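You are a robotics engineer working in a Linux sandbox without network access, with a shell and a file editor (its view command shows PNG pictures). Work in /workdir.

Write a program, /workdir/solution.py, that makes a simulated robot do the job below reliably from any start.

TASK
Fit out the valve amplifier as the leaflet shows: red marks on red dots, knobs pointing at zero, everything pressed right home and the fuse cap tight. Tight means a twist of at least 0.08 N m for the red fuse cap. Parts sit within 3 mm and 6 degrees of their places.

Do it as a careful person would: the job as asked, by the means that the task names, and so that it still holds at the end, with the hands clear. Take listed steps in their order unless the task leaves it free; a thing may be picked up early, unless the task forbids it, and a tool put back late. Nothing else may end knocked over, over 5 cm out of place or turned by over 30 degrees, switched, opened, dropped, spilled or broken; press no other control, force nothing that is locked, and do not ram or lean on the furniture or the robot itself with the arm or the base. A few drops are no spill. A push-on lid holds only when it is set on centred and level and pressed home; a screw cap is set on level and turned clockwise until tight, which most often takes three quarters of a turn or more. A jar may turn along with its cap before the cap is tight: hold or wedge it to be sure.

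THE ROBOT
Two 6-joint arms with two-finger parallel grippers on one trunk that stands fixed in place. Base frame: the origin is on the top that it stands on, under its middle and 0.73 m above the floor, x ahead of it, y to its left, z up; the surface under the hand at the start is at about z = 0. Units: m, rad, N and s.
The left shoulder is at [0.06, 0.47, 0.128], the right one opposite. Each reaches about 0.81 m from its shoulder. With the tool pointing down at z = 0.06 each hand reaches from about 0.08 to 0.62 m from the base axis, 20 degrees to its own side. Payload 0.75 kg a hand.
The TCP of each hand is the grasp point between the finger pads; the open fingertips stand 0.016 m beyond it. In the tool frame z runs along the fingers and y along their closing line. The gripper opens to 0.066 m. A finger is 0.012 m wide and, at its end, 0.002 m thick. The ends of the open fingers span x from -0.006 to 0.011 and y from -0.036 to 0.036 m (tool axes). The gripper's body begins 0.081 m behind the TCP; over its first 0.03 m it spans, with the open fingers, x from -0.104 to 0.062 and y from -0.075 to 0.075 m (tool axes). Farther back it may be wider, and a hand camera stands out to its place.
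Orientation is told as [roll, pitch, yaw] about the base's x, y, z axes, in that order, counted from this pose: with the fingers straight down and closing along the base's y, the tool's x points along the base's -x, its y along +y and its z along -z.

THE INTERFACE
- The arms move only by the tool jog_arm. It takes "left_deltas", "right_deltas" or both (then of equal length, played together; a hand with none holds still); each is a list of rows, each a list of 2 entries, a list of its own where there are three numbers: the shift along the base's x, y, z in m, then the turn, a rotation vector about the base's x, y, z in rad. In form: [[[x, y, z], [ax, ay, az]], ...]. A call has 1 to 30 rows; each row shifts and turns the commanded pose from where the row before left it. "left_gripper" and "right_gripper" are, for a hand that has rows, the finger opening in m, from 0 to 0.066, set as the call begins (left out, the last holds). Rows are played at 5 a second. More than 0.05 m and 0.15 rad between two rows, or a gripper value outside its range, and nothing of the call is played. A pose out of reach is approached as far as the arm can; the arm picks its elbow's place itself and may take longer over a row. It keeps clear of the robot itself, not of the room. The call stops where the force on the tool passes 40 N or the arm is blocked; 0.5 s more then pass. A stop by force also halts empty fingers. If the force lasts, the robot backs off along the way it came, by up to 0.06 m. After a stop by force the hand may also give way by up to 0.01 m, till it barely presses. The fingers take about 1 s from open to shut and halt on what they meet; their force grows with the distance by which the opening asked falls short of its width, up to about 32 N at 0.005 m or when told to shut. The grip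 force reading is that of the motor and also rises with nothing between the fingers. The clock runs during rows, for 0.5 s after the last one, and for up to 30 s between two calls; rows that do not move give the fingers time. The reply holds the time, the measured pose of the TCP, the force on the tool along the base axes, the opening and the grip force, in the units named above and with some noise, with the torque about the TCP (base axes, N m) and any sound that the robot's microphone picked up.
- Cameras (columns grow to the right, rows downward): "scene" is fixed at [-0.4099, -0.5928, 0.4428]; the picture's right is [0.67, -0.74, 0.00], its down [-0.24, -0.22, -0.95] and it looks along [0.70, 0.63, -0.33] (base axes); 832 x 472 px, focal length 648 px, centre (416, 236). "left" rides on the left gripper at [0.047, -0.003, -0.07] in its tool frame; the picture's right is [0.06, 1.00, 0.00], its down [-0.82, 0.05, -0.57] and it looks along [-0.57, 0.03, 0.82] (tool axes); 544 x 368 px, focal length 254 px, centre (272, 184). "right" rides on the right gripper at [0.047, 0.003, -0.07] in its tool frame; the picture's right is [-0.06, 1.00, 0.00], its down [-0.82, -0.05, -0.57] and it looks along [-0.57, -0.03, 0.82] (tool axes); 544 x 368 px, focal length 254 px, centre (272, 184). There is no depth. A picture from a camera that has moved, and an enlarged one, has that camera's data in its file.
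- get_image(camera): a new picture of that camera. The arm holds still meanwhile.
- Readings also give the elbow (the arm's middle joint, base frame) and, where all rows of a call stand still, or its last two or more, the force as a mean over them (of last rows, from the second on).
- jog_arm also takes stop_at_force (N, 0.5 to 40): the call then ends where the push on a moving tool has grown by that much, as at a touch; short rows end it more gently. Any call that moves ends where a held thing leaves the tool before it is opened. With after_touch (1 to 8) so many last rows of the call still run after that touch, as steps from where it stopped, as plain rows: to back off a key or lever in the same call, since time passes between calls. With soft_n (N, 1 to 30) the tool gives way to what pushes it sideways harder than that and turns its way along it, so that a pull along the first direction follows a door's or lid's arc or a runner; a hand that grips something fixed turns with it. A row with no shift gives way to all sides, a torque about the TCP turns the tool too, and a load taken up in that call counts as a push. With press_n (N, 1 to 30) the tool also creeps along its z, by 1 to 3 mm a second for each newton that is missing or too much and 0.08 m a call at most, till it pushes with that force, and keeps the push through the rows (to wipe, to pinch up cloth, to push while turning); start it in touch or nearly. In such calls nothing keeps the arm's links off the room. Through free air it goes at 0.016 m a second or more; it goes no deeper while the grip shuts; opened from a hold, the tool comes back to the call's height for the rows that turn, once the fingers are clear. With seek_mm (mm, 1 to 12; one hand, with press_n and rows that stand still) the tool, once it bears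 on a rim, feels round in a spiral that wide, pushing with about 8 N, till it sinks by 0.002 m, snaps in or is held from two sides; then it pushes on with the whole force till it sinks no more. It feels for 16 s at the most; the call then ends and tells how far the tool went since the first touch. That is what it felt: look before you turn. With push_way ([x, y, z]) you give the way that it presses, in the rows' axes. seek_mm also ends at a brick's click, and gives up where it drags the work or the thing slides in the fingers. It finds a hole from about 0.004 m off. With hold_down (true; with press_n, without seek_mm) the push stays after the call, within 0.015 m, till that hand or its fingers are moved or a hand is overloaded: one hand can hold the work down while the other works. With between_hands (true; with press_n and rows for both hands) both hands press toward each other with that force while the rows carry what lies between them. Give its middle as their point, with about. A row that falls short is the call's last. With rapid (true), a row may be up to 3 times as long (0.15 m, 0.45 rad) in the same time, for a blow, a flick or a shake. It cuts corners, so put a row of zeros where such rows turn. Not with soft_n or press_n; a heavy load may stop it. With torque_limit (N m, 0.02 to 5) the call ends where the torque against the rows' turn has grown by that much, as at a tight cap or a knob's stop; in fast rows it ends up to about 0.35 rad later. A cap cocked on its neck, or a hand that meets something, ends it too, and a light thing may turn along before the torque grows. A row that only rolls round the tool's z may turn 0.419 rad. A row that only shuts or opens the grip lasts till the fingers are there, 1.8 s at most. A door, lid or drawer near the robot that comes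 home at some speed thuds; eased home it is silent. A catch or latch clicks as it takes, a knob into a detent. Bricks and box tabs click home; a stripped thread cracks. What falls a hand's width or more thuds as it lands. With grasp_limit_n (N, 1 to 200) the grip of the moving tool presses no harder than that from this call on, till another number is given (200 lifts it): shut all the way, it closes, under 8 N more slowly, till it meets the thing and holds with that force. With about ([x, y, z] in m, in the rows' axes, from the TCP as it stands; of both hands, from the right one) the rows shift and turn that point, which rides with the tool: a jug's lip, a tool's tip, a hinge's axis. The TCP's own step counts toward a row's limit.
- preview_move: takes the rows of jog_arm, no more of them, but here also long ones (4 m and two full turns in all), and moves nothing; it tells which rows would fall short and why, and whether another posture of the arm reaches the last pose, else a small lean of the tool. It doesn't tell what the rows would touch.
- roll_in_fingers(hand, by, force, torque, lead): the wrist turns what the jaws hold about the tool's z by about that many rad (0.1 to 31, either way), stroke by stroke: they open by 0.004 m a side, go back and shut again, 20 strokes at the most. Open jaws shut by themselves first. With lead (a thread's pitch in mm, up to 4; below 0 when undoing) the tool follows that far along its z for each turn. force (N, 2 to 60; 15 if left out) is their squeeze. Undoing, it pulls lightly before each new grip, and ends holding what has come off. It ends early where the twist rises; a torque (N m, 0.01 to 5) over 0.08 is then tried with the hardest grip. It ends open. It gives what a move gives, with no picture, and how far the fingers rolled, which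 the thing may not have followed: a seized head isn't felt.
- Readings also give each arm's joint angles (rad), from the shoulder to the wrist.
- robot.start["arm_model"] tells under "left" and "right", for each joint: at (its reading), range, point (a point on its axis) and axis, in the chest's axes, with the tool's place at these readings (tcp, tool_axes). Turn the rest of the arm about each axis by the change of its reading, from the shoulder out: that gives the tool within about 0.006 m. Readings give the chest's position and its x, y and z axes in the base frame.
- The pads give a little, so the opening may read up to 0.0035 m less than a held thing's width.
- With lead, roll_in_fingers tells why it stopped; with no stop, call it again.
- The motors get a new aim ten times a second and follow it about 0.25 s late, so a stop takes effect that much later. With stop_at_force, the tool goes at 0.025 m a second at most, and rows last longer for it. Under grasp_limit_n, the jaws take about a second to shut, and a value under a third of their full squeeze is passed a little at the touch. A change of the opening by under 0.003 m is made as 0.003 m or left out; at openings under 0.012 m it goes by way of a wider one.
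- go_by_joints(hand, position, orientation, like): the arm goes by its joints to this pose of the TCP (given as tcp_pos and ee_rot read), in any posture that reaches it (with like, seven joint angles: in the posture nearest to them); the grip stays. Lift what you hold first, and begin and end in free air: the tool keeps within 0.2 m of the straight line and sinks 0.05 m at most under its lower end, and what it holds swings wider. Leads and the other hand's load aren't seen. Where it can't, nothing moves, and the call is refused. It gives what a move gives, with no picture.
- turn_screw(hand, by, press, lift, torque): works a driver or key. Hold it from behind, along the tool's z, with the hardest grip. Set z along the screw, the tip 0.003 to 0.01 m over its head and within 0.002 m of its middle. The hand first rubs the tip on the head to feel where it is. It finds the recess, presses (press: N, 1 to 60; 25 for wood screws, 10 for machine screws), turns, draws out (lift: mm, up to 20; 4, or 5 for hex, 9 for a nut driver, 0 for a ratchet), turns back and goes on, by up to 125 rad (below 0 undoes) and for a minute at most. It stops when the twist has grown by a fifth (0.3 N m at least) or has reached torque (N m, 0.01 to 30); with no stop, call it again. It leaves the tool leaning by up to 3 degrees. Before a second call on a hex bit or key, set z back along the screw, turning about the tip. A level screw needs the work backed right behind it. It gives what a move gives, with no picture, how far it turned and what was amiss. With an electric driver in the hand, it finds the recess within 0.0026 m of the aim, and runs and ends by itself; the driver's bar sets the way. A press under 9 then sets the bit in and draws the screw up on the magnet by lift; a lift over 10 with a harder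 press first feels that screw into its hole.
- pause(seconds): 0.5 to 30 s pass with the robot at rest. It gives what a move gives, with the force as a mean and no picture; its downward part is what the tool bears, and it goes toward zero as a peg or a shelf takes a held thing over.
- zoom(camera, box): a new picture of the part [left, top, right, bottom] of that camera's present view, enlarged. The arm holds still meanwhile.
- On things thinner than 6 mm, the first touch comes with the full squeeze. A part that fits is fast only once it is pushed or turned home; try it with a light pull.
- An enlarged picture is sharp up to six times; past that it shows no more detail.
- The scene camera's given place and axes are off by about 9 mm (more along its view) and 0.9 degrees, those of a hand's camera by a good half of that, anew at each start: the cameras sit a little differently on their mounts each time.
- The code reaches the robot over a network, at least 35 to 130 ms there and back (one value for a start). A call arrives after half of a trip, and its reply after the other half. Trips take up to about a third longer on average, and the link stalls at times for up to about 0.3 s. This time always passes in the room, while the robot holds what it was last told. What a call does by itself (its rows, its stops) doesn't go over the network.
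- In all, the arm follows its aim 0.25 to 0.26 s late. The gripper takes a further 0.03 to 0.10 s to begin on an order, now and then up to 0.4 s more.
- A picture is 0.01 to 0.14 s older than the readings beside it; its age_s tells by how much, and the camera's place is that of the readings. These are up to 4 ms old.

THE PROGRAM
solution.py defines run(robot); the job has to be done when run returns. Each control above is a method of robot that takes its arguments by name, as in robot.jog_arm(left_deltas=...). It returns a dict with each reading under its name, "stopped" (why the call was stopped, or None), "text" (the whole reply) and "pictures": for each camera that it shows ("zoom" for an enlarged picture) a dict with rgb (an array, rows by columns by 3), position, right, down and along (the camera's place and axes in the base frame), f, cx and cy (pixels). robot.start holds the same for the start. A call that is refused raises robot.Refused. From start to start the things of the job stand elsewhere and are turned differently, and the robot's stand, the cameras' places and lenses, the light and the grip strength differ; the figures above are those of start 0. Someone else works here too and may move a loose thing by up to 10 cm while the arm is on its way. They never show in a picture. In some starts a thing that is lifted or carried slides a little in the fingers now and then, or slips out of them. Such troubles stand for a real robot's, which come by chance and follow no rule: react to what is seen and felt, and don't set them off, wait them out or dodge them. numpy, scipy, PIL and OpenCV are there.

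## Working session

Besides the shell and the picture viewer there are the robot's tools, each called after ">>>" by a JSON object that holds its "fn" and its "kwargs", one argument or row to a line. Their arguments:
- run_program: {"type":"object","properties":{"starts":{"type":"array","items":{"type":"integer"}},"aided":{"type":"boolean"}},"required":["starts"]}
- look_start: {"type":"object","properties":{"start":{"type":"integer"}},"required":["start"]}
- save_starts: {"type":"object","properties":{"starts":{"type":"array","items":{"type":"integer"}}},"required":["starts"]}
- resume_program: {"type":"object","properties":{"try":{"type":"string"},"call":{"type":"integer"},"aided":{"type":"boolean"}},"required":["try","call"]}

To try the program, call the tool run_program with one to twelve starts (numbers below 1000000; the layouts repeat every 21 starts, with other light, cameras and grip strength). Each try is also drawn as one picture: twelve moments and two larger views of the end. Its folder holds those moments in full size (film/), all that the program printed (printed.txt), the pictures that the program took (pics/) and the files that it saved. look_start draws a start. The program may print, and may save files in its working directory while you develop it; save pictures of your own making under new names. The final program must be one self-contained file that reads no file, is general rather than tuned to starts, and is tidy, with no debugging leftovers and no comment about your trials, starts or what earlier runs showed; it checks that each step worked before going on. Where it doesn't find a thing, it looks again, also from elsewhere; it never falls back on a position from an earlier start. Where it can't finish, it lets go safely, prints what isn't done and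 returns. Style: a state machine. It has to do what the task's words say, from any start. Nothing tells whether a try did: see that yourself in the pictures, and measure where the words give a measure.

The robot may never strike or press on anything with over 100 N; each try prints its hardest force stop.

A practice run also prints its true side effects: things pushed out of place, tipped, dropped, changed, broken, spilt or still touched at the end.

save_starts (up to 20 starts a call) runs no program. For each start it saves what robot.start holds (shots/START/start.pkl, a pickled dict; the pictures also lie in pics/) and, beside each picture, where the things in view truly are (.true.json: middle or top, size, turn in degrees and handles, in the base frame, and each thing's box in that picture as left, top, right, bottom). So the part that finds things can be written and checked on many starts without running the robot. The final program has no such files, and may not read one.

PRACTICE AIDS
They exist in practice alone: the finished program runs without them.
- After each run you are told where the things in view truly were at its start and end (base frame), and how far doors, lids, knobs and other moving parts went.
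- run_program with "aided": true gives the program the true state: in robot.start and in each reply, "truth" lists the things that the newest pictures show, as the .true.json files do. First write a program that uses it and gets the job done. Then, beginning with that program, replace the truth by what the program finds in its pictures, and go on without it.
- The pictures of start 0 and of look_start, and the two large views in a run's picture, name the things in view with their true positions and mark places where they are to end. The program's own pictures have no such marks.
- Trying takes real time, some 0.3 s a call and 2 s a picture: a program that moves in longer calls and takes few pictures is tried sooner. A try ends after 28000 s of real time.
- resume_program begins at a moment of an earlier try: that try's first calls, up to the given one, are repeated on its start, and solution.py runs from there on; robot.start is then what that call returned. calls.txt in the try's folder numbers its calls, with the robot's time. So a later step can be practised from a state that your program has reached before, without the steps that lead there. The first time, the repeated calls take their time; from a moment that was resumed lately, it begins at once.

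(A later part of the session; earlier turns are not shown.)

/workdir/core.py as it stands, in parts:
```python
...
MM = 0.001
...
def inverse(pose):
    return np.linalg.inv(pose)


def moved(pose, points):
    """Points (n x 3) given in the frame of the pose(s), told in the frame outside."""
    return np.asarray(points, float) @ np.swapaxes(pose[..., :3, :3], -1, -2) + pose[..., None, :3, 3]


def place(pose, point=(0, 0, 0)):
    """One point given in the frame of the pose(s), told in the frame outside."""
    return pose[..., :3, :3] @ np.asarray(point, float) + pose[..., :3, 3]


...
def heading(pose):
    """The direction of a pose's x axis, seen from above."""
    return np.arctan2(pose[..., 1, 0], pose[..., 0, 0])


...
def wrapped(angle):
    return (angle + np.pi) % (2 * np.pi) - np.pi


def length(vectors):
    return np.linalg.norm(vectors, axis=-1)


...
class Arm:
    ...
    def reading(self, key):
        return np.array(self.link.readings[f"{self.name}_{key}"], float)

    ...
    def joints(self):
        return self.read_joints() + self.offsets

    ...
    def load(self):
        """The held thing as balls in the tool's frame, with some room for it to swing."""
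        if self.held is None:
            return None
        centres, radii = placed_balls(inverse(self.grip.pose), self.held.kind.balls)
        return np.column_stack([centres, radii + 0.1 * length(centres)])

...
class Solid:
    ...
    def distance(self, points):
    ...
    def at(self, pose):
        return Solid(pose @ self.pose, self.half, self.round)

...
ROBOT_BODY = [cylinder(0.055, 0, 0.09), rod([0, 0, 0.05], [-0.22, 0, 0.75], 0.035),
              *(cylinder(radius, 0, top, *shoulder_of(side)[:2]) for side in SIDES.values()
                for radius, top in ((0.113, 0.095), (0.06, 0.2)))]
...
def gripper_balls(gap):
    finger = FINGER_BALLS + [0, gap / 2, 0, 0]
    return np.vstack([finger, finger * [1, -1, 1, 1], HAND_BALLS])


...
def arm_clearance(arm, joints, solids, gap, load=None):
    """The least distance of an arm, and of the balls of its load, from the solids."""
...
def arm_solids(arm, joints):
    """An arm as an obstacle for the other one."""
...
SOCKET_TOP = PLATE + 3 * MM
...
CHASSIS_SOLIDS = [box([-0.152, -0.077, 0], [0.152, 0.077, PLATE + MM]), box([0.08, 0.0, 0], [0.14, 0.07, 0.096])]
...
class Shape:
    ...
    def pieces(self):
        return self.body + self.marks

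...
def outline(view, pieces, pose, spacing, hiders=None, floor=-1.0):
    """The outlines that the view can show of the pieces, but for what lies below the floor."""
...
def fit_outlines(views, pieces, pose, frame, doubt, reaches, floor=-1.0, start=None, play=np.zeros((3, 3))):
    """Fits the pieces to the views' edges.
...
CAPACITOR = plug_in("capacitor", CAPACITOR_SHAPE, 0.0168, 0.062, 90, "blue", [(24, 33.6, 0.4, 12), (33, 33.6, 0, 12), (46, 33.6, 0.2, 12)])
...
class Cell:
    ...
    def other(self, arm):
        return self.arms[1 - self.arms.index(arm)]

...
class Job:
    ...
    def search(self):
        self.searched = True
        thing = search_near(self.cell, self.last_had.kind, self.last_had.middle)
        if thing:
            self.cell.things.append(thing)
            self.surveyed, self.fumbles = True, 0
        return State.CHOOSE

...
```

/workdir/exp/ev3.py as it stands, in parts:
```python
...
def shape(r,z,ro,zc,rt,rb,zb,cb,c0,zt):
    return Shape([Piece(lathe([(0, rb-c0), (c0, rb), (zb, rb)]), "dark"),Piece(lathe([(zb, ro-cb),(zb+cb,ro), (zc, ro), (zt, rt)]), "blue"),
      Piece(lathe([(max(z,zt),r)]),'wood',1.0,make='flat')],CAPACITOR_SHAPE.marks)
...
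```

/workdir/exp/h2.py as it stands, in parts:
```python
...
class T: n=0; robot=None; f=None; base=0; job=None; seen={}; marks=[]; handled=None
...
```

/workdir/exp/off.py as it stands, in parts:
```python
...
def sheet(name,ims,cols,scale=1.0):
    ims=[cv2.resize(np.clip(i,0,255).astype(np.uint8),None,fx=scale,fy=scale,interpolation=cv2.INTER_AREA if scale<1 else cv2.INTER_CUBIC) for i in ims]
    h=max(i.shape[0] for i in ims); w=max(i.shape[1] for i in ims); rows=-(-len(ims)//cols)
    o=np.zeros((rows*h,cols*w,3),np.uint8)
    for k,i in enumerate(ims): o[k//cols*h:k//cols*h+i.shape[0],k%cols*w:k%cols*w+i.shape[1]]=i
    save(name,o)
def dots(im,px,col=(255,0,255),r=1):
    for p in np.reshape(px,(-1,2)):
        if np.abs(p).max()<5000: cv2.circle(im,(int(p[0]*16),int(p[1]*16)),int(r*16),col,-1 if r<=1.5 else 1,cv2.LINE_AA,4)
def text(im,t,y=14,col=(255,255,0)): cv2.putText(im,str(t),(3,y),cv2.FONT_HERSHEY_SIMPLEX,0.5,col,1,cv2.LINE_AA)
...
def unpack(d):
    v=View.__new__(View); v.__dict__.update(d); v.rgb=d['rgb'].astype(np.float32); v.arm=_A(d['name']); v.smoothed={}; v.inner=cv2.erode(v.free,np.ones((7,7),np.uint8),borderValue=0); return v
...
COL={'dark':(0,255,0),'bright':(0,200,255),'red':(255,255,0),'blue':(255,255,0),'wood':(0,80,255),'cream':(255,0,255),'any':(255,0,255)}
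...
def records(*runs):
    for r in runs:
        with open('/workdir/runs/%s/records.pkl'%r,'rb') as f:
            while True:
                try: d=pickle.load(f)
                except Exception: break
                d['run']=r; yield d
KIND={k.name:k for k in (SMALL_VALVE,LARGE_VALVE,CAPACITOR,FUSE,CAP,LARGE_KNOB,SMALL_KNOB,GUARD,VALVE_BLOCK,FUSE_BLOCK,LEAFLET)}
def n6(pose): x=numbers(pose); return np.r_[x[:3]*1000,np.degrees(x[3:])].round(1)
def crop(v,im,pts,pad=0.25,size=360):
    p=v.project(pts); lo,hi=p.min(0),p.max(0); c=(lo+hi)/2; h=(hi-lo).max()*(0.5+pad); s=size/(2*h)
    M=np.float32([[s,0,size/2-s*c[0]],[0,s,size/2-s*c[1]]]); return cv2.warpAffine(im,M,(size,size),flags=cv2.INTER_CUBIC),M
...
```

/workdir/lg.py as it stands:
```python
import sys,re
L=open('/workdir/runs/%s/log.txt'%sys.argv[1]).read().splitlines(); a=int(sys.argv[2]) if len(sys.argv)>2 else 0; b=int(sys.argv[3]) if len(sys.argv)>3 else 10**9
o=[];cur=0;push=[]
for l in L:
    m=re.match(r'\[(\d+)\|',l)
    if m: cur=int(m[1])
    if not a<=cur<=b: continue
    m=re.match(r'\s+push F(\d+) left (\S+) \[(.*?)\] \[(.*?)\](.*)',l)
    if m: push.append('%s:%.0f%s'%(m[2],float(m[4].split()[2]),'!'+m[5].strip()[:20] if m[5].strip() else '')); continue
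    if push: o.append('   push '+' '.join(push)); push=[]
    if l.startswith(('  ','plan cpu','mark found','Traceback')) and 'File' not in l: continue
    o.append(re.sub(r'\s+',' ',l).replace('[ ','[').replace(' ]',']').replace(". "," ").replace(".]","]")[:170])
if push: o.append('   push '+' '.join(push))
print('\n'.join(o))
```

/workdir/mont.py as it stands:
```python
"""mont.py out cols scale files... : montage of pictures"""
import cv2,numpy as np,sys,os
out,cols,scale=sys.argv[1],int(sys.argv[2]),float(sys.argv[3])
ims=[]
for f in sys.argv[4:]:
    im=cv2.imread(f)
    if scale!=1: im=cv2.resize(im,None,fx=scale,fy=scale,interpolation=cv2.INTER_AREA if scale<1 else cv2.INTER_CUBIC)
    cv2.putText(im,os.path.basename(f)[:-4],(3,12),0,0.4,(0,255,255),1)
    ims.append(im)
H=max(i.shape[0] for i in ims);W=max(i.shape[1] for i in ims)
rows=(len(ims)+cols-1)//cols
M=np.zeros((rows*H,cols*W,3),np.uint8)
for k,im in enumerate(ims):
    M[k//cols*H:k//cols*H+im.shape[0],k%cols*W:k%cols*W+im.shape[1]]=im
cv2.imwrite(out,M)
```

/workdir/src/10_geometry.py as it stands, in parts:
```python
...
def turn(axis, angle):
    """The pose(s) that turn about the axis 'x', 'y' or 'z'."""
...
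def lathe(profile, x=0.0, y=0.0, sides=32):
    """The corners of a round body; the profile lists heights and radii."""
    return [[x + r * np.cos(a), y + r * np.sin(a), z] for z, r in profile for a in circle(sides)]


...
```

```bash
cd /workdir; grep -H " held \[.*guard 0.[0-3]" runs/03[347]_*/log.txt | cut -c1-170; python3 lg.py 037_start96 499 560 | grep -v "== CHOOSE\|== LOCATE\|== CARRY" | cut -c1-190 | head -20;  python3 lg.py 037_start97 380 520 | grep -v "== CHOOSE\|== LOCATE\|== CARRY" | cut -c1-190 | head -60
```

```text
runs/033_start86/log.txt:[838|1262] held [166] guard 0.36 d [ 2.6  0.4 -1.4 -0.1  1.  -0.2]  (slid 0.36 kept 0.28)
runs/033_start90/log.txt:[1029|1582] held [211] guard 0.05 d [ 0.3 -0.4 -1.1 -0.2 -0.2  0. ]  (slid 0.08 kept 0.05)
runs/033_start90/log.txt:[1033|1587] held [213] guard 0.05 d [ 0.1  0.1 -1.   0.1 -0.  -0. ]  (slid 0.05 kept 0.05)
runs/033_start90/log.txt:[1115|1708] held [231] guard 0.37 d [-0.9  0.3 -0.3  0.3 -0.1  0.6]  (slid 0.37 kept 0.37)
runs/033_start91/log.txt:[1158|1647] held [242] guard 0.32 d [ 0.2 -0.6 -3.9 -0.3  0.1 -0.8]  (slid 0.32 kept 0.16)
runs/037_start103/log.txt:[917|1424] held [191] guard 0.36 d [-0.1  0.7 -0.8  0.2 -0.  -0. ]  (slid 0.39 kept 0.36)
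runs/037_start103/log.txt:[921|1429] held [193] guard 0.25 d [-0.6  2.4 -1.1  0.5  0.2 -1. ]  (slid 0.31 kept 0.25)
runs/037_start99/log.txt:[1289|2103] held [245] guard 0.35 d [-0.   1.6 -0.7  1.3 -0.4 -0.3]  (slid 0.38 kept 0.35)
[499|807] glimpse shift=[0.3 0.7 0.7]
[499|807] measure [100, 101] capacitor 0.55 d [0 0.1 -0.1 0.1 -0.1 -3.9] marks [5, 23] ERR [0.7 -0.4 2.1 0.3 0.1 -3.8] TRUE [0 -1 19] yaw 2 tilt 1
[506|818] glimpse shift=[0.3 -0.1 -0.2]
[506|818] measure [102, 103] capacitor 0.55 d [-0 -0.1 0 -0.1 0 1.3] marks [0, 23] ERR [-0.5 1.6 2.2 -0 0.1 1.1] TRUE [-1 1 19] yaw 6 tilt 1
[513|828] glimpse shift=[0.1 0.1 -0]
[513|828] measure [104, 105] capacitor 0.57 d [-0 0.1 0 0.1 0.1 -1.6] marks [4, 23] ERR [1.2 -1.4 1.6 -0.2 -0.1 -1.5] TRUE [0 -1 18] yaw 5 tilt 1
[520|838] glimpse shift=[0.1 0 -0.1]
[520|838] measure [106, 107] capacitor 0.57 d [0.1 -0.1 -0 -0.2 -0.1 0.2] marks [0, 24] ERR [0.6 0.3 4.9 0 0.1 0.1] TRUE [-0 0 21] yaw 6 tilt 1
[520|838] == PRESS capacitor cpu 137
   push 23.5:-1 17.2:0 17.2:0 17.1:7 17.0:7 17.0:13
[528|861] !! stopped in row 3 (right hand): it sank and bears again, or is held from two sides; the commanded pose is now the measured one 
[528|861] SEEK moved [0.3 2.9 -11.8] [0.1 -0.5 -1.6]
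   push 6.6:11 6.4:10 6.1:10 5.6:14 4.9:18 3.6:20
[535|868] !! snap
   push -0.1:20!snap
[536|869] == RELEASE capacitor cpu 137
[538|873] == CHECK capacitor cpu 137
[540|873] inspect [108, 109] capacitor 0.50 d [-0.1 0.4 -0.3 0.6 -1.2 -2] marks [13, 21] ERR [0 0.4 0.1 0.5 -1.2 -2] TRUE [-1 -1 -0] yaw 0 tilt 1
[540|873] DONE capacitor legs 2 snapped True presses 0 tries 0 TRUE [-1 -1 -0] yaw 0 tilt 1
[545|883] locate [110] fuse 0.58 d [-0.1 1.1 -0.5 0.1 -0.1 -0] 
[382|644] closed 32.5 gap 44 F 33.2 miss [-0.1 -2.2 -0.5 0.7 -0 0.2]
[384|647] held [75] capacitor 0.50 d [0.2 2.5 -0.4 -0.4 -1.8 -2] (slid 0.51 kept 0.50)
[384|647] place costs=[inf inf 3.8]
[384|647] == HAND_OVER capacitor cpu 146
[387|652] held [76] capacitor 0.56 d [-0.2 -0.2 0.1 -0.4 -0.7 10.7] (slid 0.55 kept 0.56)
[390|656] offered [77] capacitor 0.68 d [-0.9 -1.6 -0.1 0.4 -0.3 -0] 
[396|667] closed 32.5 gap 50 F 33.1 miss [0.1 -0.1 0.3 -0.2 -0.2 -0.1]
[399|672] held [78] capacitor 0.72 d [-0.9 0.2 0.2 -0.2 0 -1.7] (slid 0.73 kept 0.72)
[399|672] place costs=[inf 0.4 inf]
[399|672] == BRING capacitor cpu 147
[405|683] held [79] capacitor 0.68 d [-0.2 -0.2 -0.3 -0.1 -0.1 -0.3] (slid 0.68 kept 0.68)
[413|694] measure [80, 81] capacitor 0.62 d [-0.1 0.1 0.2 0.1 0.3 0.3] marks [8, 15] ERR [1 -1.3 28.5 -0.2 0.5 0.4] TRUE [1 -1 45] yaw 2 tilt 1
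[414|696] == ALIGN capacitor cpu 148
[421|707] glimpse shift=[-0.3 -0 0.1]
[421|707] measure [82, 83] capacitor 0.61 d [-0 -0.2 -0 -0.1 -0.1 -3.8] marks [4, 16] ERR [2.3 -1 3.4 -0.3 -0.1 -4.2] TRUE [2 -0 20] yaw 1 tilt 0
[426|714] glimpse shift=[-0.5 -0.3 -0.2]
[426|714] measure [84, 85] capacitor 0.59 d [0 0.1 -0 0.1 -0 0.4] marks [0, 16] ERR [-0.4 0.4 4.1 0.5 -0.3 0.5] TRUE [-1 1 21] yaw 6 tilt 1
[426|714] == PRESS capacitor cpu 148
   push 22.6:2 18.4:5 18.3:8 18.3:11 18.4:13 18.2:16
[434|738] SEEK moved [0.1 -1.9 -1.9] [1.8 -0.6 -0]
   push 6.6:3 6.5:-0 6.0:-3 5.6:-2 2.3:-4 -0.6:-4
[443|747] held [86] capacitor 0.70 d [-0.2 0.2 0.9 0.2 0.1 -1.7] (slid 0.72 kept 0.70)
[445|747] glimpse shift=False
[445|747] measure [87, 88] capacitor 0.62 d [-0 0.1 0.1 0.2 0.2 0.4] marks [0, 15] ERR [8.9 -4.6 1.9 0.9 0.2 1.7] TRUE [8 -5 19] yaw 7 tilt 1
[445|747] == ALIGN capacitor cpu 149
[450|753] glimpse shift=[-0.3 -0.4 -0.2]
[450|753] measure [89, 90] capacitor 0.60 d [-0 -0.3 -0 -0.3 0 0.4] marks [0, 16] ERR [-0.4 -0.1 4.7 0.1 0 0.2] TRUE [-1 -0 21] yaw 5 tilt 1
[450|753] == PRESS capacitor cpu 149
   push 22.1:1 21.0:1 19.2:2 18.3:7 18.3:7 18.3:11 18.3:16
[459|779] SEEK moved [1.3 2.9 -1.2] [1.5 -0.5 -0.4]
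   push 5.7:2 5.6:0 5.4:-2 4.1:-3 2.7:-3 2.4:-3 1.0:-3 0.6:-3
[470|790] held [91] capacitor 0.65 d [2.6 -0.4 1.2 -0.6 -3.1 -0.3] (slid 0.66 kept 0.65)
[472|790] glimpse shift=[-0.4 -0.3 -0.2]
[472|790] measure [92, 93] capacitor 0.58 d [0.1 -0 0 -0 -0.2 -1.8] marks [0, 15] ERR [5.3 5.2 -0.3 0.3 -3 -0.8] TRUE [3 5 16] yaw 5 tilt 3
[472|790] == ALIGN capacitor cpu 150
[479|801] glimpse shift=[-0.5 -0.1 0.1]
[479|801] measure [94, 95] capacitor 0.61 d [0.1 0.2 0 0.2 -0 0.3] marks [0, 16] ERR [2 2.1 3.8 0.5 -0.3 4.3] TRUE [1 2 20] yaw 10 tilt 1
[485|810] glimpse shift=[-0.1 -0.5 -0.2]
[485|810] measure [96, 97] capacitor 0.58 d [0 -0 -0 -0 -0.1 -0.1] marks [0, 16] ERR [-0.7 -0.6 4.7 0.2 -0.1 4] TRUE [-1 -0 21] yaw 10 tilt 1
[485|810] == PRESS capacitor cpu 150
   push 21.7:2 20.1:2 18.5:5 18.5:9 18.5:7 18.4:13 18.5:12 18.5:17
[495|836] SEEK moved [-0.2 3.1 -1.7] [1.1 -0.4 -1.1]
   push 6.2:0 6.3:1 5.8:-0 3.3:-2 2.9:-4 -1.0:-3
[504|845] held [98] capacitor 0.66 d [4 0.2 2.2 0.1 -4.9 1.9] (slid 0.66 kept 0.42)
[506|845] glimpse shift=[-0.4 -0.6 -0.2]
[506|845] measure [99, 100] capacitor 0.58 d [-0 -0 0 -0.1 0.1 -7.7] marks [0, 15] ERR [-2.9 1.4 4 1.3 -4.6 -1.1] TRUE [-7 1 20] yaw 4 tilt 4
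[506|845] == ALIGN capacitor cpu 151
[513|856] glimpse shift=[-0.4 -0.2 -0]
[513|856] measure [101, 102] capacitor 0.59 d [-0 0 -0.1 0.2 -0.1 0.1] marks [5, 15] ERR [0.8 1.8 5 0.5 -0.1 -4.1] TRUE [-0 2 21] yaw 1 tilt 1
[519|864] glimpse shift=[-0.4 -0.3 -0.1]
[519|864] measure [103, 104] capacitor 0.58 d [-0 -0.1 -0 -0.1 -0 -0.2] marks [5, 16] ERR [-0.1 0.5 4.1 -0 -0 -4.1] TRUE [-1 1 21] yaw 1 tilt 1
[519|864] == PRESS capacitor cpu 151
   push 18.5:1 15.4:2 15.2:5 12.5:6 12.5:8 9.0:8 8.1:11 6.7:14 6.2:17
```

```bash
cd /workdir; python3 lg.py 037_start104 465 505 | grep -v "== CHOOSE\|== CARRY" | cut -c1-190 | head -30; python3 lg.py 037_start101 905 945 | grep -v "== CHOOSE\|== CARRY" | cut -c1-190 | head -30;  python3 lg.py 037_start99 1216 1305 | grep -v "== CHOOSE\|== CARRY" | cut -c1-190 | head -50
```

```text
[469|741] !! snap
   push 3.2:11!snap 3.0:16
[471|743] == RELEASE capacitor cpu 136
[473|747] == CHECK capacitor cpu 136
[475|747] glimpse shift=[-0.9 -0.5 0.3]
[475|747] inspect [90] capacitor 0.51 d [-0.2 0.9 0.8 0.3 -0.1 -3.6] marks [0, 10] ERR [-0.1 0.7 0.5 0.2 -0 -3.6] TRUE [0 -0 -0] yaw 0 tilt 0
[475|747] DONE capacitor legs 2 snapped True presses 0 tries 0 TRUE [0 -0 -0] yaw 0 tilt 0
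[475|747] == LOCATE fuse cpu 136
[480|754] locate [91] fuse 0.66 d [0.6 -0.4 0.2 -0 -0 -0] 
[480|754] == TAKE fuse cpu 137
[480|754] grip left cost 2.52 h27 w6 tilt 30 eye [14 74 69]
[485|761] last look [92] fuse 0.52 d [-0.5 0.5 0.4 0.1 0.2 0] 
[490|770] !! stopped in row 5 (left hand): the force on the tool passed its limit at 40 N (the readings are from after the stop); the commanded pose is now the measured o
[490|770] SETBACK TAKE Setback the left arm was held up: stopped in row 5 (left hand): the force on the tool passed its limit at 40 N (the readings are from after the sto
[490|770] == RECOVER fuse cpu 137
[491|772] == FIND_CHASSIS fuse cpu 137
[495|776] chassis left 25 [304.6 25.1 -0.8 0.2 0.1 176.7] ([0.297, 0.029, 0.048], 177.0)
[495|776] == LOCATE fuse cpu 138
[500|785] locate [93] fuse 0.66 d [0.2 0.5 -0.2 -0 0 -0] 
[500|785] == TAKE fuse cpu 138
[500|785] grip left cost 2.52 h27 w6 tilt 23 eye [12 68 78]
[505|792] last look [94] fuse 0.57 d [-0.5 -0.5 0.2 0.1 0 0] 
[906|1362] == RELEASE small knob cpu 150
[908|1366] == CHECK small knob cpu 150
[910|1366] inspect [192, 193] small knob 0.60 d [-0.2 -0 0.4 -0.3 0.8 0.7] marks [15, 17] ERR [-0.2 -0 -0.2 -0.3 0.8 0.7] TRUE [-0 0 0] yaw 1 tilt 0
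[910|1366] DONE small knob legs 1 snapped True presses 0 tries 0 TRUE [-0 0 0] yaw 1 tilt 0
[910|1366] == LOCATE guard cpu 150
[915|1375] locate [194] guard 0.60 d [-1.1 -1.4 1.6 -0.2 0.1 -0.2] 
[915|1375] == TAKE guard cpu 156
[915|1375] grip right cost 4.68 h125 w48 tilt 45 eye [-7 24 216]
[918|1393] last look [195] guard 0.60 d [1.3 3.1 -2.9 0.9 -0.2 0.3] 
[922|1400] closed 47.7 gap 66 F 28.1 miss [-2.1 1.7 1.3 -0.4 -0.4 0.4]
[923|1404] !! stopped in row 12 (right hand): the held thing left the tool; the commanded pose is now the measured one 
[923|1404] SETBACK TAKE Setback the right arm was held up: stopped in row 12 (right hand): the held thing left the tool; the commanded pose is now the measured one | take
[923|1404] == RECOVER guard cpu 162
[923|1404] == FIND_CHASSIS guard cpu 162
[929|1413] chassis left 28 [358.5 3.6 -0.1 -0.1 -0.1 -90.2] ([0.362, 0.009, 0.048], -90.0)
[929|1413] == SEARCH guard cpu 163
[934|1423] search [196] guard 0.54 d [-0 -0.1 0 0 0 0] 
[934|1423] == LOCATE guard cpu 166
[937|1428] locate [197] guard 0.61 d [-1.4 -0.2 0.3 -0.4 0.2 -0.1] 
[937|1428] == TAKE guard cpu 172
[937|1428] grip right cost 4.75 h125 w48 tilt 45 eye [7 91 149]
[941|1448] last look [198] guard 0.47 d [-0 2.1 -1.6 1.4 -0.1 -0] 
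[945|1456] closed 47.7 gap 66 F 28.0 miss [0.9 -1.1 0.3 -0 0.1 0.6]
[1216|1961] == CHECK small knob cpu 323
[1218|1961] inspect [231, 232] small knob 0.61 d [-0.2 0 -0.7 -0.1 0.7 2.6] marks [16, 14] ERR [-0.2 0 -0 -0.1 0.7 2.6] TRUE [-0 0 0] yaw 3 tilt 0
[1218|1961] DONE small knob legs 1 snapped True presses 0 tries 0 TRUE [-0 0 0] yaw 3 tilt 0
[1218|1961] == LOCATE guard cpu 323
[1223|1967] locate [233] guard 0.56 d [-0.1 0.6 -1.9 -0.4 -0 0] 
[1223|1967] == TAKE guard cpu 328
[1223|1967] grip right cost 6.69 h125 w48 tilt 75 eye [-0 60 188]
[1226|1981] last look [234] guard 0.52 d [0.5 0.7 1.4 0.1 -0.1 0.1] 
[1230|1988] SETBACK TAKE Setback the right arm was held up: out of reach | take:2974 take:2363 close_on:2344 line:437 follow:426 play:422
[1230|1988] == RECOVER guard cpu 333
[1231|1990] == FIND_CHASSIS guard cpu 333
[1235|1994] chassis right 26 [374 -69.5 -0.6 -0.1 0.1 0.8] ([0.368, -0.073, 0.048], 0.0)
[1235|1994] == LOCATE guard cpu 334
[1238|1998] locate [235] guard 0.51 d [-0 -1.7 -1 -0.3 0.1 -0.2] 
[1238|1998] == TAKE guard cpu 339
[1238|1998] grip right cost 6.63 h125 w48 tilt 75 eye [-0 60 188]
[1241|2011] last look [236] guard 0.52 d [0.2 1.5 0.9 0.2 -0 0.2] 
[1245|2017] SETBACK TAKE Setback the right arm was held up: out of reach | take:2974 take:2363 close_on:2344 line:437 follow:426 play:422
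[1245|2017] == RECOVER guard cpu 344
[1246|2020] == FIND_CHASSIS guard cpu 344
[1250|2024] chassis right 24 [374.2 -69.5 -0.4 -0 0.1 0.7] ([0.368, -0.073, 0.048], 0.0)
[1250|2024] == LOCATE guard cpu 345
[1253|2026] locate [237] guard 0.54 d [-0.3 -0.6 -1.4 -0 0.1 -0.1] 
[1253|2026] == TAKE guard cpu 350
[1253|2026] grip right cost 6.56 h125 w48 tilt 75 eye [-0 60 188]
[1256|2041] last look [238] guard 0.50 d [0.2 0.5 1.5 -0 -0.2 0.2] 
[1260|2047] SETBACK TAKE Setback the right arm was held up: out of reach | take:2974 take:2363 close_on:2344 line:437 follow:426 play:422
[1260|2047] == RECOVER guard cpu 355
[1261|2049] == FIND_CHASSIS guard cpu 355
[1265|2053] chassis right 24 [374.8 -69.9 -0.2 -0.1 0.2 0.9] ([0.368, -0.073, 0.048], 0.0)
[1265|2053] SETBACK CHOOSE Missing the guard has to be looked for | choose:2942
[1265|2053] == RECOVER guard cpu 356
[1265|2053] == FIND_CHASSIS guard cpu 356
[1269|2059] chassis right 27 [374.7 -68.4 -0.5 0 -0.1 0.7] ([0.368, -0.073, 0.048], 0.0)
[1269|2059] == SEARCH guard cpu 356
[1272|2064] search [239] guard 0.54 d [-0 -0.1 -0 0 -0 0.1] 
[1272|2064] == LOCATE guard cpu 359
[1275|2072] locate [240] guard 0.56 d [-0.6 0.4 0.3 0.2 -0.1 -0.3] 
[1275|2072] == TAKE guard cpu 364
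[1275|2072] grip right cost 7.59 h106 w2 tilt 90 eye [-64 91 105]
[1278|2088] last look [241] guard 0.56 d [2.3 1.4 -1.4 -0.4 -0.2 -0.1] 
[1282|2095] closed 1.5 gap 26 F 31.1 miss [-0.2 -0.2 1.3 -0.1 0.1 0.5]
[1285|2098] swung [242] guard 0.50 d [1.5 -0.9 -0.5 0 -0.9 0.1] (stayed 0.50)
[1285|2098] held [243] guard 0.47 d [1.3 -0.9 -0.4 -0.1 -0.9 0.1] (slid 0.47 kept 0.47)
[1285|2098] place costs=[5.3 inf inf]
[1285|2098] == SET_DOWN guard cpu 373
[1289|2103] swung [244] guard 0.40 d [0.1 -4.2 -0.2 0.2 0.1 -1.2] (stayed 0.34)
[1289|2103] held [245] guard 0.35 d [-0 1.6 -0.7 1.3 -0.4 -0.3] (slid 0.38 kept 0.35)
[1293|2113] above rest [-0.4 8.1 -0.4 -0 0 -0.1]
   push 14.5:1 12.3:1 11.6:11
```

```bash
cd /workdir; python3 - <<'E'
import re,glob,numpy as np,collections
D=collections.defaultdict(list)
for f in sorted(glob.glob('runs/03[1347]_*/log.txt')):
    for l in open(f):
        m=re.search(r'(measure|inspect) \[(.*?)\] (.*?) (\d\.\d\d) d .*ERR \[(.*?)\] TRUE \[(.*?)\] yaw (\S+) tilt (\S+)',l)
        if m and m[3] in('capacitor','small valve','large valve','large knob','small knob') and float(m[4])>0.3:
            e=np.array(m[5].split(),float); D[m[3],m[1]].append((f.split('/')[1],float(m[7])-e[5]))
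for k,v in sorted(D.items()):
    x=np.array([b for a,b in v]); print(k,len(x),np.percentile(x,[2,10,50,90,98]).round(1))
v=D['capacitor','measure']; R=collections.defaultdict(list)
for a,b in v: R[a].append(b)
print({a[-6:]:round(np.median(b),1) for a,b in R.items()})
E
grep -n "PINS" src/52_chassis.py; grep -h "SEEK moved" runs/03[1347]_*/log.txt | awk '{print}' | python3 -c "
import sys,re,numpy as np
X=np.array([np.array(re.search(r'moved \[(.*?)\]',l)[1].split(),float) for l in sys.stdin]); lat=np.hypot(X[:,0],X[:,1]); o=np.argsort(-lat)[:14]; print(len(X)); print(np.c_[lat[o],X[o,2]].round(1).tolist())"
```

```text
('capacitor', 'inspect') 24 [-2.4 -2.1  0.6  3.3  3.8]
('capacitor', 'measure') 95 [-3.7 -2.8  1.2  5.2  5.9]
('large knob', 'inspect') 20 [-0.8 -0.6 -0.1  0.7  0.8]
('large knob', 'measure') 42 [-1.6 -1.   0.2  1.4  1.9]
('large valve', 'inspect') 25 [-2.3 -1.5 -0.8  0.1  0.5]
('large valve', 'measure') 68 [-2.1 -1.9 -1.  -0.1  0.8]
('small knob', 'inspect') 20 [-1.  -0.8 -0.1  0.7  1.1]
('small knob', 'measure') 49 [-2.3 -1.1  0.1  1.8  2.3]
('small valve', 'inspect') 51 [-2.3 -1.9 -0.8  1.4  2.2]
('small valve', 'measure') 152 [-3.3 -2.3 -0.8  0.9  2.3]
{'tart84': np.float64(1.9), 'tart85': np.float64(-1.7), 'tart86': np.float64(2.8), 'tart87': np.float64(-0.1), 'tart88': np.float64(0.8), 'tart89': np.float64(-2.2), 'tart90': np.float64(3.6), 'tart91': np.float64(1.2), 'tart95': np.float64(-1.2), 'art108': np.float64(4.4), 'art111': np.float64(4.8), 'art116': np.float64(-2.9), 'art123': np.float64(0.4), 'art100': np.float64(-0.5), 'art101': np.float64(3.9), 'art102': np.float64(-2.1), 'art103': np.float64(1.6), 'art104': np.float64(0.6), 'art105': np.float64(-3.9), 'tart94': np.float64(2.7), 'tart96': np.float64(4.5), 'tart97': np.float64(5.2), 'tart98':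 np.float64(3.0), 'tart99': np.float64(0.2)}
9:VALVE_PINS = MM * np.array([[0, 9.75], [-8, 0], [8, 0], [0, -6.5]])
10:CAPACITOR_PINS = MM * np.array([[-7, 4], [7, 4], [0, -8.5]])
11:PINS_MIDDLE = MM * np.array([0, 1, 0])
23:SPOTS = ([("hole", (*(socket + pin), SOCKET_TOP)) for socket in VALVE_SOCKETS for pin in VALVE_PINS]
24:         + [("hole", (*(CAPACITOR_SOCKET + pin), SOCKET_TOP)) for pin in CAPACITOR_PINS]
34
[[11.0, -5.1], [10.3, -17.0], [7.7, -5.4], [6.0, -5.7], [4.9, -15.9], [3.8, -5.4], [3.5, 0.4], [3.2, -1.2], [3.1, -1.7], [2.9, -11.8], [2.6, -9.5], [2.1, -8.9], [2.1, -9.6], [2.1, -8.3]]
```

```bash
cd /workdir; python3 - <<'E'
import pickle,numpy as np
c=pickle.load(open('runs/037_start104/calls.pkl','rb'))
print(type(c),len(c))
for i in range(484,492):
    e=c[i]; print(i,[type(x) for x in e] if not isinstance(e,dict) else list(e)[:5])
    break
E
grep -n "calls" exp/dev.py | head; python3 mont.py v/a.png 3 0.75 runs/037_start104/t/092.jpg runs/037_start104/t/094.jpg runs/033_start90/t/210.jpg runs/033_start90/t/211.jpg runs/037_start97/t/084.jpg runs/037_start97/t/085.jpg
```

```text
<class 'list'> 978
484 [<class 'str'>, <class 'dict'>, <class 'dict'>]
11:    """wraps the robot: logs all calls, keeps truth"""
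12:    def __init__(s,robot): s.r=robot; s.start=robot.start; s.Refused=robot.Refused; s.calls=[]; s.truth={}; s.note(robot.start); s.hook=None; s.t=robot.start.get('t',0)
20:            r=f(**k); s.calls.append((name,k,slim(r))); s.note(r); s.t=r.get('t',s.t)
24:    def save(s): pickle.dump(s.calls,open('calls.pkl','wb'))
```

View /workdir/v/a.png

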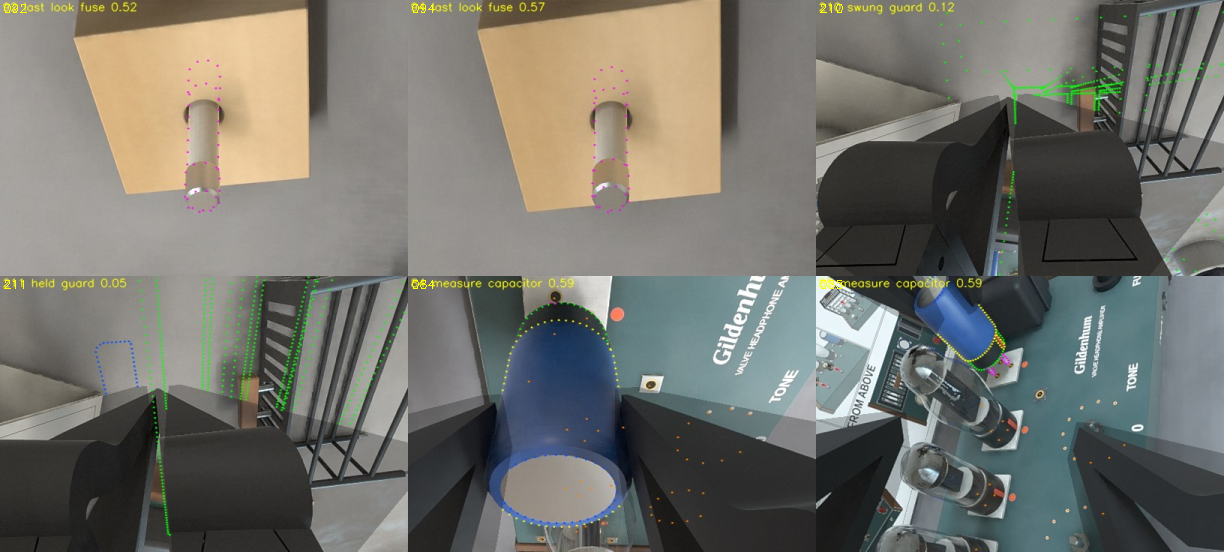

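```bash
cd /workdir; python3 - <<'E'
import pickle,numpy as np,glob
np.set_printoptions(precision=3,suppress=True,linewidth=200)
c=pickle.load(open('runs/037_start104/calls.pkl','rb'))
for i in range(484,492):
    n,k,r=c[i]; print(i+1,n,len(k.get('left_deltas',[])),k.get('left_gripper'),r.get('left_tcp_pos'),r.get('left_wrist_force'),r.get('left_opening'),r.get('left_joint angles'),r.get('left_elbow'))
E
grep -H "closed [012]\.[0-9] gap" runs/03[1347]_*/log.txt | cut -c1-120; python3 - <<'E'
import pickle
c=pickle.load(open('/workdir/runs/033_start90/calls.pkl','rb'))
print([(i+1,c[i][2].get('right_opening'),c[i][2].get('stopped')) for i in range(1022,1036)])
c=pickle.load(open('/workdir/runs/037_start99/calls.pkl','rb'))
print([(i+1,c[i][2].get('right_opening')) for i in range(1280,1299)])
E
```

```text
485 zoom 0 None None None None None None
486 jog_arm 4 0.0303 [0.2377, -0.0804, 0.0893] [-2.8, 8.0, 0.0] 0.0306 [1.157, 0.593, 0.0, 1.23, 0.358, 0.984, -0.869] [0.147, 0.271, 0.3429]
487 jog_arm 4 None [0.2366, -0.0943, 0.0726] [-1.6, 8.5, 8.7] 0.0306 [1.169, 0.642, 0.0, 1.208, 0.365, 0.935, -0.85] [0.1492, 0.2609, 0.3321]
488 jog_arm 8 None [0.2358, -0.0952, 0.0726] [-2.9, 14.1, 17.0] 0.0306 [1.169, 0.648, 0.0, 1.199, 0.37, 0.944, -0.864] [0.1491, 0.2598, 0.3311]
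489 jog_arm 3 None [0.2358, -0.0955, 0.0727] [-0.5, 8.3, 16.7] 0.0306 [1.169, 0.649, 0.0, 1.197, 0.372, 0.944, -0.864] [0.149, 0.2592, 0.3311]
490 jog_arm 7 None [0.237, -0.1035, 0.0698] [0.7, 0.0, 2.1] 0.0306 [1.175, 0.672, 0.0, 1.169, 0.372, 0.932, -0.855] [0.1499, 0.255, 0.3261]
491 jog_arm 8 None [0.2437, -0.0717, 0.1177] [4.3, -9.5, -0.6] 0.0306 [1.136, 0.534, 0.0, 1.246, 0.372, 1.012, -0.864] [0.1459, 0.2851, 0.3561]
492 preview_move 16 None None None None None None
runs/033_start89/log.txt:[752|1117] closed 1.4 gap 26 F 33.5 miss [-1.   0.1  0.7 -0.4  0.3  0.3]
runs/033_start90/log.txt:[1026|1580] closed 0.0 gap 26 F 25.6 miss [-0.8  1.1  3.4 -0.9 -0.  -0. ]
runs/037_start104/log.txt:[750|1112] closed 0.0 gap 56 F 23.1 miss [-0.9  0.   1.1 -0.  -0.2  0.3]
runs/037_start94/log.txt:[669|1044] closed 0.0 gap 56 F 25.6 miss [ 0.1  0.9  2.4 -0.3  0.2 -0.2]
runs/037_start96/log.txt:[896|1354] closed 1.6 gap 26 F 32.9 miss [-0.7  0.8  1.5  0.1 -0.3  0. ]
runs/037_start97/log.txt:[947|1476] closed 1.5 gap 26 F 33.5 miss [ 0.3  1.9 -0.6 -0.2  0.3  0.3]
runs/037_start98/log.txt:[823|1314] closed 1.5 gap 26 F 32.8 miss [ 0.7 -0.6  1.  -0.1  0.4 -0.1]
runs/037_start99/log.txt:[438|710] closed 0.0 gap 50 F 24.5 miss [ 0.6 -2.   1.3  0.3 -0.2 -0.2]
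runs/037_start99/log.txt:[461|758] closed 0.0 gap 50 F 21.6 miss [ 2.9 -4.5 -0.5  0.3  0.1  0.7]
runs/037_start99/log.txt:[485|810] closed 0.0 gap 50 F 23.9 miss [ 2.4 -4.9 -0.1  0.5  0.3  0.4]
runs/037_start99/log.txt:[1282|2095] closed 1.5 gap 26 F 31.1 miss [-0.2 -0.2  1.3 -0.1  0.1  0.5]
[(1023, 0.0257, None), (1024, 0.0257, None), (1025, 0.0257, None), (1026, 0.0, None), (1027, 0.0, None), (1028, None, None), (1029, None, None), (1030, None, None), (1031, 0.0, None), (1032, None, None), (1033, None, None), (1034, 0.0, None), (1035, 0.0, None), (1036, 0.0, None)]
[(1281, 0.0255), (1282, 0.0015), (1283, 0.0015), (1284, None), (1285, None), (1286, None), (1287, 0.0015), (1288, None), (1289, None), (1290, 0.0015), (1291, 0.0015), (1292, 0.0015), (1293, 0.0015), (1294, 0.0015), (1295, 0.0015), (1296, 0.0015), (1297, 0.0015), (1298, 0.0215), (1299, 0.0215)]
```

```bash
cd /workdir/exp; cat > cy.py <<'E'
from off import *
import core,os; core.trace=lambda *a,**k:None
recs=[]
for r in sorted(os.listdir('/workdir/runs')):
    if r[:3] in('033','034','037') and os.path.exists('/workdir/runs/%s/records.pkl'%r):
        seen=set()
        for d in records(r):
            if d['tag'] in('measure',) and d['kind'] in('capacitor','small valve','large valve') and d['score']>0.4 and len(d['views'])==2:
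                key={'capacitor':'blue can capacitor'}.get(d['kind'],d['kind'])
                if key not in d['truth']: continue
                mid=place(d['pose'],KIND[d['kind']].shape.middle); t=min(d['truth'][key],key=lambda t:length(t['centre']-mid)); c=d['truth']['amplifier chassis'][0]
                if length(t['centre']-mid)>0.02: continue
                err=np.degrees(wrapped(heading(inverse(d['chassis'])@d['pose'])-np.radians(t['yaw']-c['yaw'])))
                az=[np.degrees(np.arctan2(*(place(inverse(d['pose'])@v['pose'])[:2]*[1,-1]))) for v in d['views']]
                h=(inverse(d['chassis'])@d['pose'])[2,3]
                if h<0.075 and (d['kind'],d['call']//60) not in seen:
                    seen.add((d['kind'],d['call']//60)); d['err']=err; d['az']=az; d['tyaw']=np.radians(t['yaw']-c['yaw']); d.pop('truth'); recs.append(d)
pickle.dump(recs,open('cy.pkl','wb'))
for k in ('capacitor',):
    for d in sorted([d for d in recs if d['kind']==k],key=lambda d:d['az'][1]): print(d['run'],d['n'],'own %.0f side %.0f err %.1f'%(*d['az'],d['err']))
print(len(recs))
E
python3 cy.py; rm -f sw_out.pkl
```

```text
037_start104 [86, 87] own -64 side -145 err -0.6
037_start97 [96, 97] own 91 side -50 err -6.0
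037_start96 [100, 101] own 107 side -47 err -5.8
037_start97 [82, 83] own 89 side -43 err -5.2
037_start94 [71, 72] own 72 side -38 err -2.5
037_start94 [69, 70] own 73 side -37 err -2.7
034_start108 [85, 86] own 75 side -34 err -4.5
037_start96 [87, 88] own 102 side -28 err -4.5
037_start101 [108, 109] own 93 side -28 err -4.4
034_start111 [73, 74] own 91 side -17 err -5.4
033_start90 [135, 136] own 97 side -17 err -2.9
033_start84 [92, 93] own 97 side -15 err -2.4
037_start105 [73, 74] own -71 side -6 err 3.9
034_start116 [96, 97] own -63 side -3 err 2.9
034_start116 [82, 83] own -63 side -1 err 2.9
037_start98 [82, 83] own -64 side -0 err -3.2
034_start116 [84, 85] own -63 side 0 err 3.3
037_start102 [81, 82] own -101 side 14 err 2.5
033_start85 [89, 90] own -77 side 15 err 1.9
034_start123 [70, 71] own -98 side 16 err 1.9
033_start95 [143, 144] own 45 side 16 err 1.4
033_start87 [91, 92] own 115 side 26 err -0.3
033_start89 [65, 66] own -66 side 26 err 2.0
037_start100 [94, 95] own -77 side 32 err 0.3
033_start86 [90, 91] own 120 side 38 err -3.5
033_start88 [84, 85] own 115 side 47 err -0.7
037_start103 [103, 104] own -66 side 47 err -1.9
033_start91 [138, 139] own -73 side 60 err -1.4
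037_start99 [162, 163] own -69 side 164 err -0.2
107
```

```bash
cd /workdir/exp; cat > hit.py <<'E'
import sys; sys.path[:0]=['/workdir','/workdir/exp']
import h2, pickle
from core import *
import core,builtins; core.trace=lambda *a,**k:None; print=builtins.print
np.set_printoptions(precision=1,suppress=True,linewidth=200)
run,cp,side=sys.argv[1],int(sys.argv[2]),sys.argv[3]
j=pickle.load(open('/workdir/runs/%s/cp/%d.pkl'%(run,cp),'rb')); c=j.cell; calls=pickle.load(open('/workdir/runs/%s/calls.pkl'%run,'rb'))
a=[x for x in c.arms if x.name==side][0]
for n in map(int,sys.argv[4:]):
    c.link.readings=calls[n-1][2]; T=a.tool; print(n,place(T)*1000,T[:3,2]*100,a.reading('wrist_force'),a.reading('moment')*100)
    named=[(t.kind.name,s) for t in c.things for s in t.solids]+[('chassis',s.at(c.chassis)) for s in CHASSIS_SOLIDS]+[('body',s) for s in ROBOT_BODY]+[('other',s) for s in arm_solids(c.other(a),c.other(a).joints)]
    rs=sorted([(arm_clearance(a,a.joints[None],[s],a.opening)[0],i) for i,(nm,s) in enumerate(named)])[:3]
    for r,i in rs:
        nm,s=named[i]; B=gripper_balls(a.opening); d=s.distance(moved(T,B[:,:3]))-B[:,3]
        loc=moved(inverse(T),s.corners); top=loc[np.argsort(loc[:,2])[:2]]
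        print('   ',nm,'%.1f'%(r*1000),'ball',B[d.argmin()]*1000,'%.1f'%(d.min()*1000),'corners',(top*1000).tolist().__repr__()[:0],top[0]*1000,top[1]*1000)
E
python3 hit.py 037_start104 480 left 486 487 488 490; ls ../runs/037_start104/film | head -20
```

```text
486 [242.8 -89.4  93.7] [-12.6 -48.2 -86.7] [-2.8  8.   0. ] [ 8. -5. -2.]
    capacitor 6.7 ball [ 51.   0. -73.  12.] 6.7 corners  [ 72.9 -21.8 -64.3] [ 72.6 -13.1 -64. ]
    chassis 11.7 ball [ 15.  -28.3 -33.   12. ] 11.7 corners  [ 94.9 -49.8 -57.6] [  83.7 -108.5  -51.8]
    large valve 12.9 ball [ 51.   0. -73.  12.] 12.9 corners  [  82.    34.1 -102.4] [  81.6   44.1 -102. ]
487 [ 241.9 -103.1   77.1] [-11.7 -49.7 -86. ] [-1.6  8.5  8.7] [ 53. -16.  -1.]
    capacitor -6.8 ball [ 51.   0. -73.  12.] -6.8 corners  [ 75.5 -21.8 -86.8] [ 75.  -13.1 -86.4]
    chassis 7.9 ball [ 18.  -32.3 -50.   14. ] 7.9 corners  [ 98.2 -49.4 -80.8] [  88.4 -108.4  -75.6]
    large valve 19.7 ball [  9.  30. -99.  22.] 19.7 corners  [  82.9   34.8 -124.3] [  82.3   44.8 -123.8]
488 [ 241.1 -104.1   77.1] [-12.3 -49.6 -86. ] [-2.9 14.1 17. ] [108. -31.   5.]
    capacitor -5.7 ball [ 51.   0. -73.  12.] -5.7 corners  [ 76.1 -22.7 -87.3] [ 75.7 -14.  -86.9]
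    chassis 8.3 ball [ 18.  -32.3 -50.   14. ] 8.3 corners  [ 98.4 -50.6 -81.1] [  87.9 -109.4  -75.5]
    large valve 20.3 ball [ 51.   0. -73.  12.] 20.3 corners  [  84.1   33.5 -125.1] [  83.6   43.5 -124.7]
490 [ 242.4 -112.2   74.4] [-11.7 -50.9 -85.3] [0.7 0.  2.1] [ 47.  -4. -13.]
    capacitor 0.5 ball [ 51.   0. -73.  12.] 0.5 corners  [ 80.1 -24.8 -94.8] [ 79.7 -16.1 -94.3]
    chassis 13.2 ball [ 18.  -32.3 -50.   14. ] 13.2 corners  [102.6 -52.6 -89.1] [  92.5 -111.6  -84. ]
    fuse 23.2 ball [  6.5 -16.3  14.    2.5] 23.2 corners  [11.4 -8.2 38.1] [11.4 -6.5 38.1]
00_0s.png
01_43s.png
02_104s.png
03_156s.png
04_251s.png
05_358s.png
06_551s.png
07_761s.png
08_939s.png
09_1101s.png
10_1357s.png
11_1432s.png
```

```bash
cd /workdir/exp; cat > cy2.py <<'E'
from off import *
import core,os; core.trace=lambda *a,**k:None
recs=pickle.load(open('cy.pkl','rb')); R={}
for d in recs:
    k=KIND[d['kind']]; vs=[unpack(v) for v in d['views']]; P=d['pose']; floor=place(d['chassis'])[2]+SOCKET_TOP-MM
    e=lambda pose: np.degrees(wrapped(heading(inverse(d['chassis'])@pose)-d['tyaw']))
    row=[d['err']]
    for v in vs:
        f=fit_outlines([v],k.shape.pieces,P,P,[1.5*MM,1.5*MM,1.5*MM,0.01,0.01,0.15],(1.5*MM,MM,MM),floor)
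        i=len(k.shape.body); row+=[e(f.pose),f.support[i]*f.amount[i]*1000,*n6(inverse(P)@f.pose)[:2]]
    R.setdefault(d['kind'],[]).append(row)
    if d['kind']=='capacitor': print(d['run'],d['n'],np.round(d['az']),np.round(row,1))
for k,r in R.items():
    r=np.array(r); print(k,'joint',r[:,0].std().round(2),r[:,0].mean().round(2),'side',r[:,5].std().round(2),r[:,5].mean().round(2),'own',r[r[:,2]>10,1].std().round(2),(r[:,2]>10).sum())
E
python3 cy2.py
```

```text
033_start84 [92, 93] [ 97. -15.] [-2.4 -3.6  0.   0.  -0.  -2.  14.8 -0.3 -0.7]
033_start85 [89, 90] [-77.  15.] [ 1.9  2.8  2.7 -0.  -0.   1.8 15.1 -0.1  0.7]
033_start86 [90, 91] [120.  38.] [-3.5 -3.3  0.   1.   0.4 -3.5 10.4  0.2 -0.3]
033_start87 [91, 92] [115.  26.] [-0.3 -2.   0.   0.7  0.   0.  14.8  0.1 -0.4]
033_start88 [84, 85] [115.  47.] [-0.7  1.4  0.   0.1  0.1  0.1 19.8  0.6 -0.6]
033_start89 [65, 66] [-66.  26.] [ 2.  -0.4  3.8 -0.1 -0.1  1.6 11.  -0.   0.3]
033_start90 [135, 136] [ 97. -17.] [-2.9 -0.3  0.7 -0.1  0.  -4.  13.9  0.2 -0.2]
033_start91 [138, 139] [-73.  60.] [-1.4  3.2  1.  -0.1  0.1 -0.5  7.6  1.  -0.5]
033_start95 [143, 144] [45. 16.] [ 1.4 -0.1  0.   0.   0.   1.6 15.5  0.1 -0.5]
034_start108 [85, 86] [ 75. -34.] [-4.5 -5.8  4.3 -0.1  0.  -4.4 14.5 -0.5 -0.6]
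034_start111 [73, 74] [ 91. -17.] [-5.4 -5.3  0.   0.1  0.  -4.7 13.5 -0.3  0.1]
034_start116 [82, 83] [-63.  -1.] [ 2.9  2.2  6.2  0.  -0.   3.1 11.5  0.   1.2]
034_start116 [84, 85] [-63.   0.] [ 3.3  1.9  6.6 -0.  -0.   3.4 10.8  0.   1.1]
034_start116 [96, 97] [-63.  -3.] [ 2.9  3.4  6.2 -0.  -0.   2.9 12.7  0.1  1.3]
034_start123 [70, 71] [-98.  16.] [ 1.9  5.2  0.  -0.1 -0.1  1.6 14.5  0.3 -0.1]
037_start100 [94, 95] [-77.  32.] [ 0.3 -0.5  0.7 -0.1  0.1 -0.2 10.4  0.6 -0.6]
037_start101 [108, 109] [ 93. -28.] [-4.4 -6.5  0.   0.   0.  -3.9 12.8 -0.5 -0.5]
037_start102 [81, 82] [-101.   14.] [ 2.5  3.3  0.  -0.1 -0.1  1.6 13.3  0.4 -0.2]
037_start103 [103, 104] [-66.  47.] [-1.9 -3.6  2.  -0.   0.  -1.9 15.   0.6 -0.4]
037_start104 [86, 87] [ -64. -145.] [-0.6 -0.2  2.4 -0.   0.  -1.6  0.  -0.7  1.4]
037_start105 [73, 74] [-71.  -6.] [ 3.9  0.3  3.6  0.  -0.1  3.6 13.8  0.2  0.5]
037_start94 [69, 70] [ 73. -37.] [-2.7 -5.6  7.6  0.   0.  -4.5 12.2 -0.  -0.5]
037_start94 [71, 72] [ 72. -38.] [-2.5 -6.7  6.7  0.   0.1 -4.5 12.7  0.1 -0.4]
037_start96 [87, 88] [102. -28.] [-4.5 -3.5  0.  -0.  -0.1 -4.2  8.3  0.   0.3]
037_start96 [100, 101] [107. -47.] [-5.8 -7.8  0.   0.  -0.  -0.6  9.6 -0.1  1.1]
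037_start97 [82, 83] [ 89. -43.] [-5.2 -2.3  0.6  0.   0.  -5.6 12.8 -0.9 -0.9]
037_start97 [96, 97] [ 91. -50.] [-6.  -7.   0.   0.   0.1 -6.6 14.1 -0.8 -0.8]
037_start98 [82, 83] [-64.  -0.] [-3.2 -2.6  4.2 -0.   0.  -3.6 11.6  0.2  0.7]
037_start99 [162, 163] [-69. 164.] [-0.2 -3.5  3.6 -0.  -0.1  1.5  0.   0.4  0.9]
small valve joint 1.36 0.72 side 2.72 1.96 own 1.26 19
large valve joint 0.71 1.13 side 0.9 1.49 own 2.19 3
capacitor joint 3.01 -1.21 side 3.0 -1.15 own nan 0
numpy/_core/_methods.py:222: RuntimeWarning: Degrees of freedom <= 0 for slice
  ret = _var(a, axis=axis, dtype=dtype, out=out, ddof=ddof,
numpy/_core/_methods.py:180: RuntimeWarning: invalid value encountered in divide
  arrmean = um.true_divide(arrmean, div, out=arrmean,
numpy/_core/_methods.py:214: RuntimeWarning: invalid value encountered in scalar divide
  ret = ret.dtype.type(ret / rcount)
```

```bash
cd /workdir/exp; cat > cy3.py <<'E'
from off import *
recs=[d for d in pickle.load(open('cy.pkl','rb')) if d['kind']=='capacitor']
ims=[]
for key in (('034_start111',73),('037_start105',73),('037_start98',82),('037_start97',82)):
    d=[d for d in recs if (d['run'],d['n'][0])==key][0]; v=unpack(d['views'][1]); k=CAPACITOR
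    for P,lab in ((None,'raw'),(d['pose'],'fit %.1f'%d['err']),(d['pose']@turn('z',-np.radians(d['err'])),'true yaw')):
        im,M=crop(v,(255*(v.rgb/255)**0.6).astype(np.uint8),moved(d['pose'],lathe([(-0.018,0.016),(0.02,0.016)])),0.0,400)
        if P is not None:
            L=outline(v,k.shape.pieces,P,1.5*MM)
            for p,o in zip(L.pixels@M[:,:2].T+M[:,2],L.owners): dots(im,p,COL[k.shape.pieces[o].look],0.9)
        text(im,key[0]+' '+lab); ims.append(im)
sheet('a.png',ims,3,0.9)
E
python3 cy3.py
```

```text
(no output)
```

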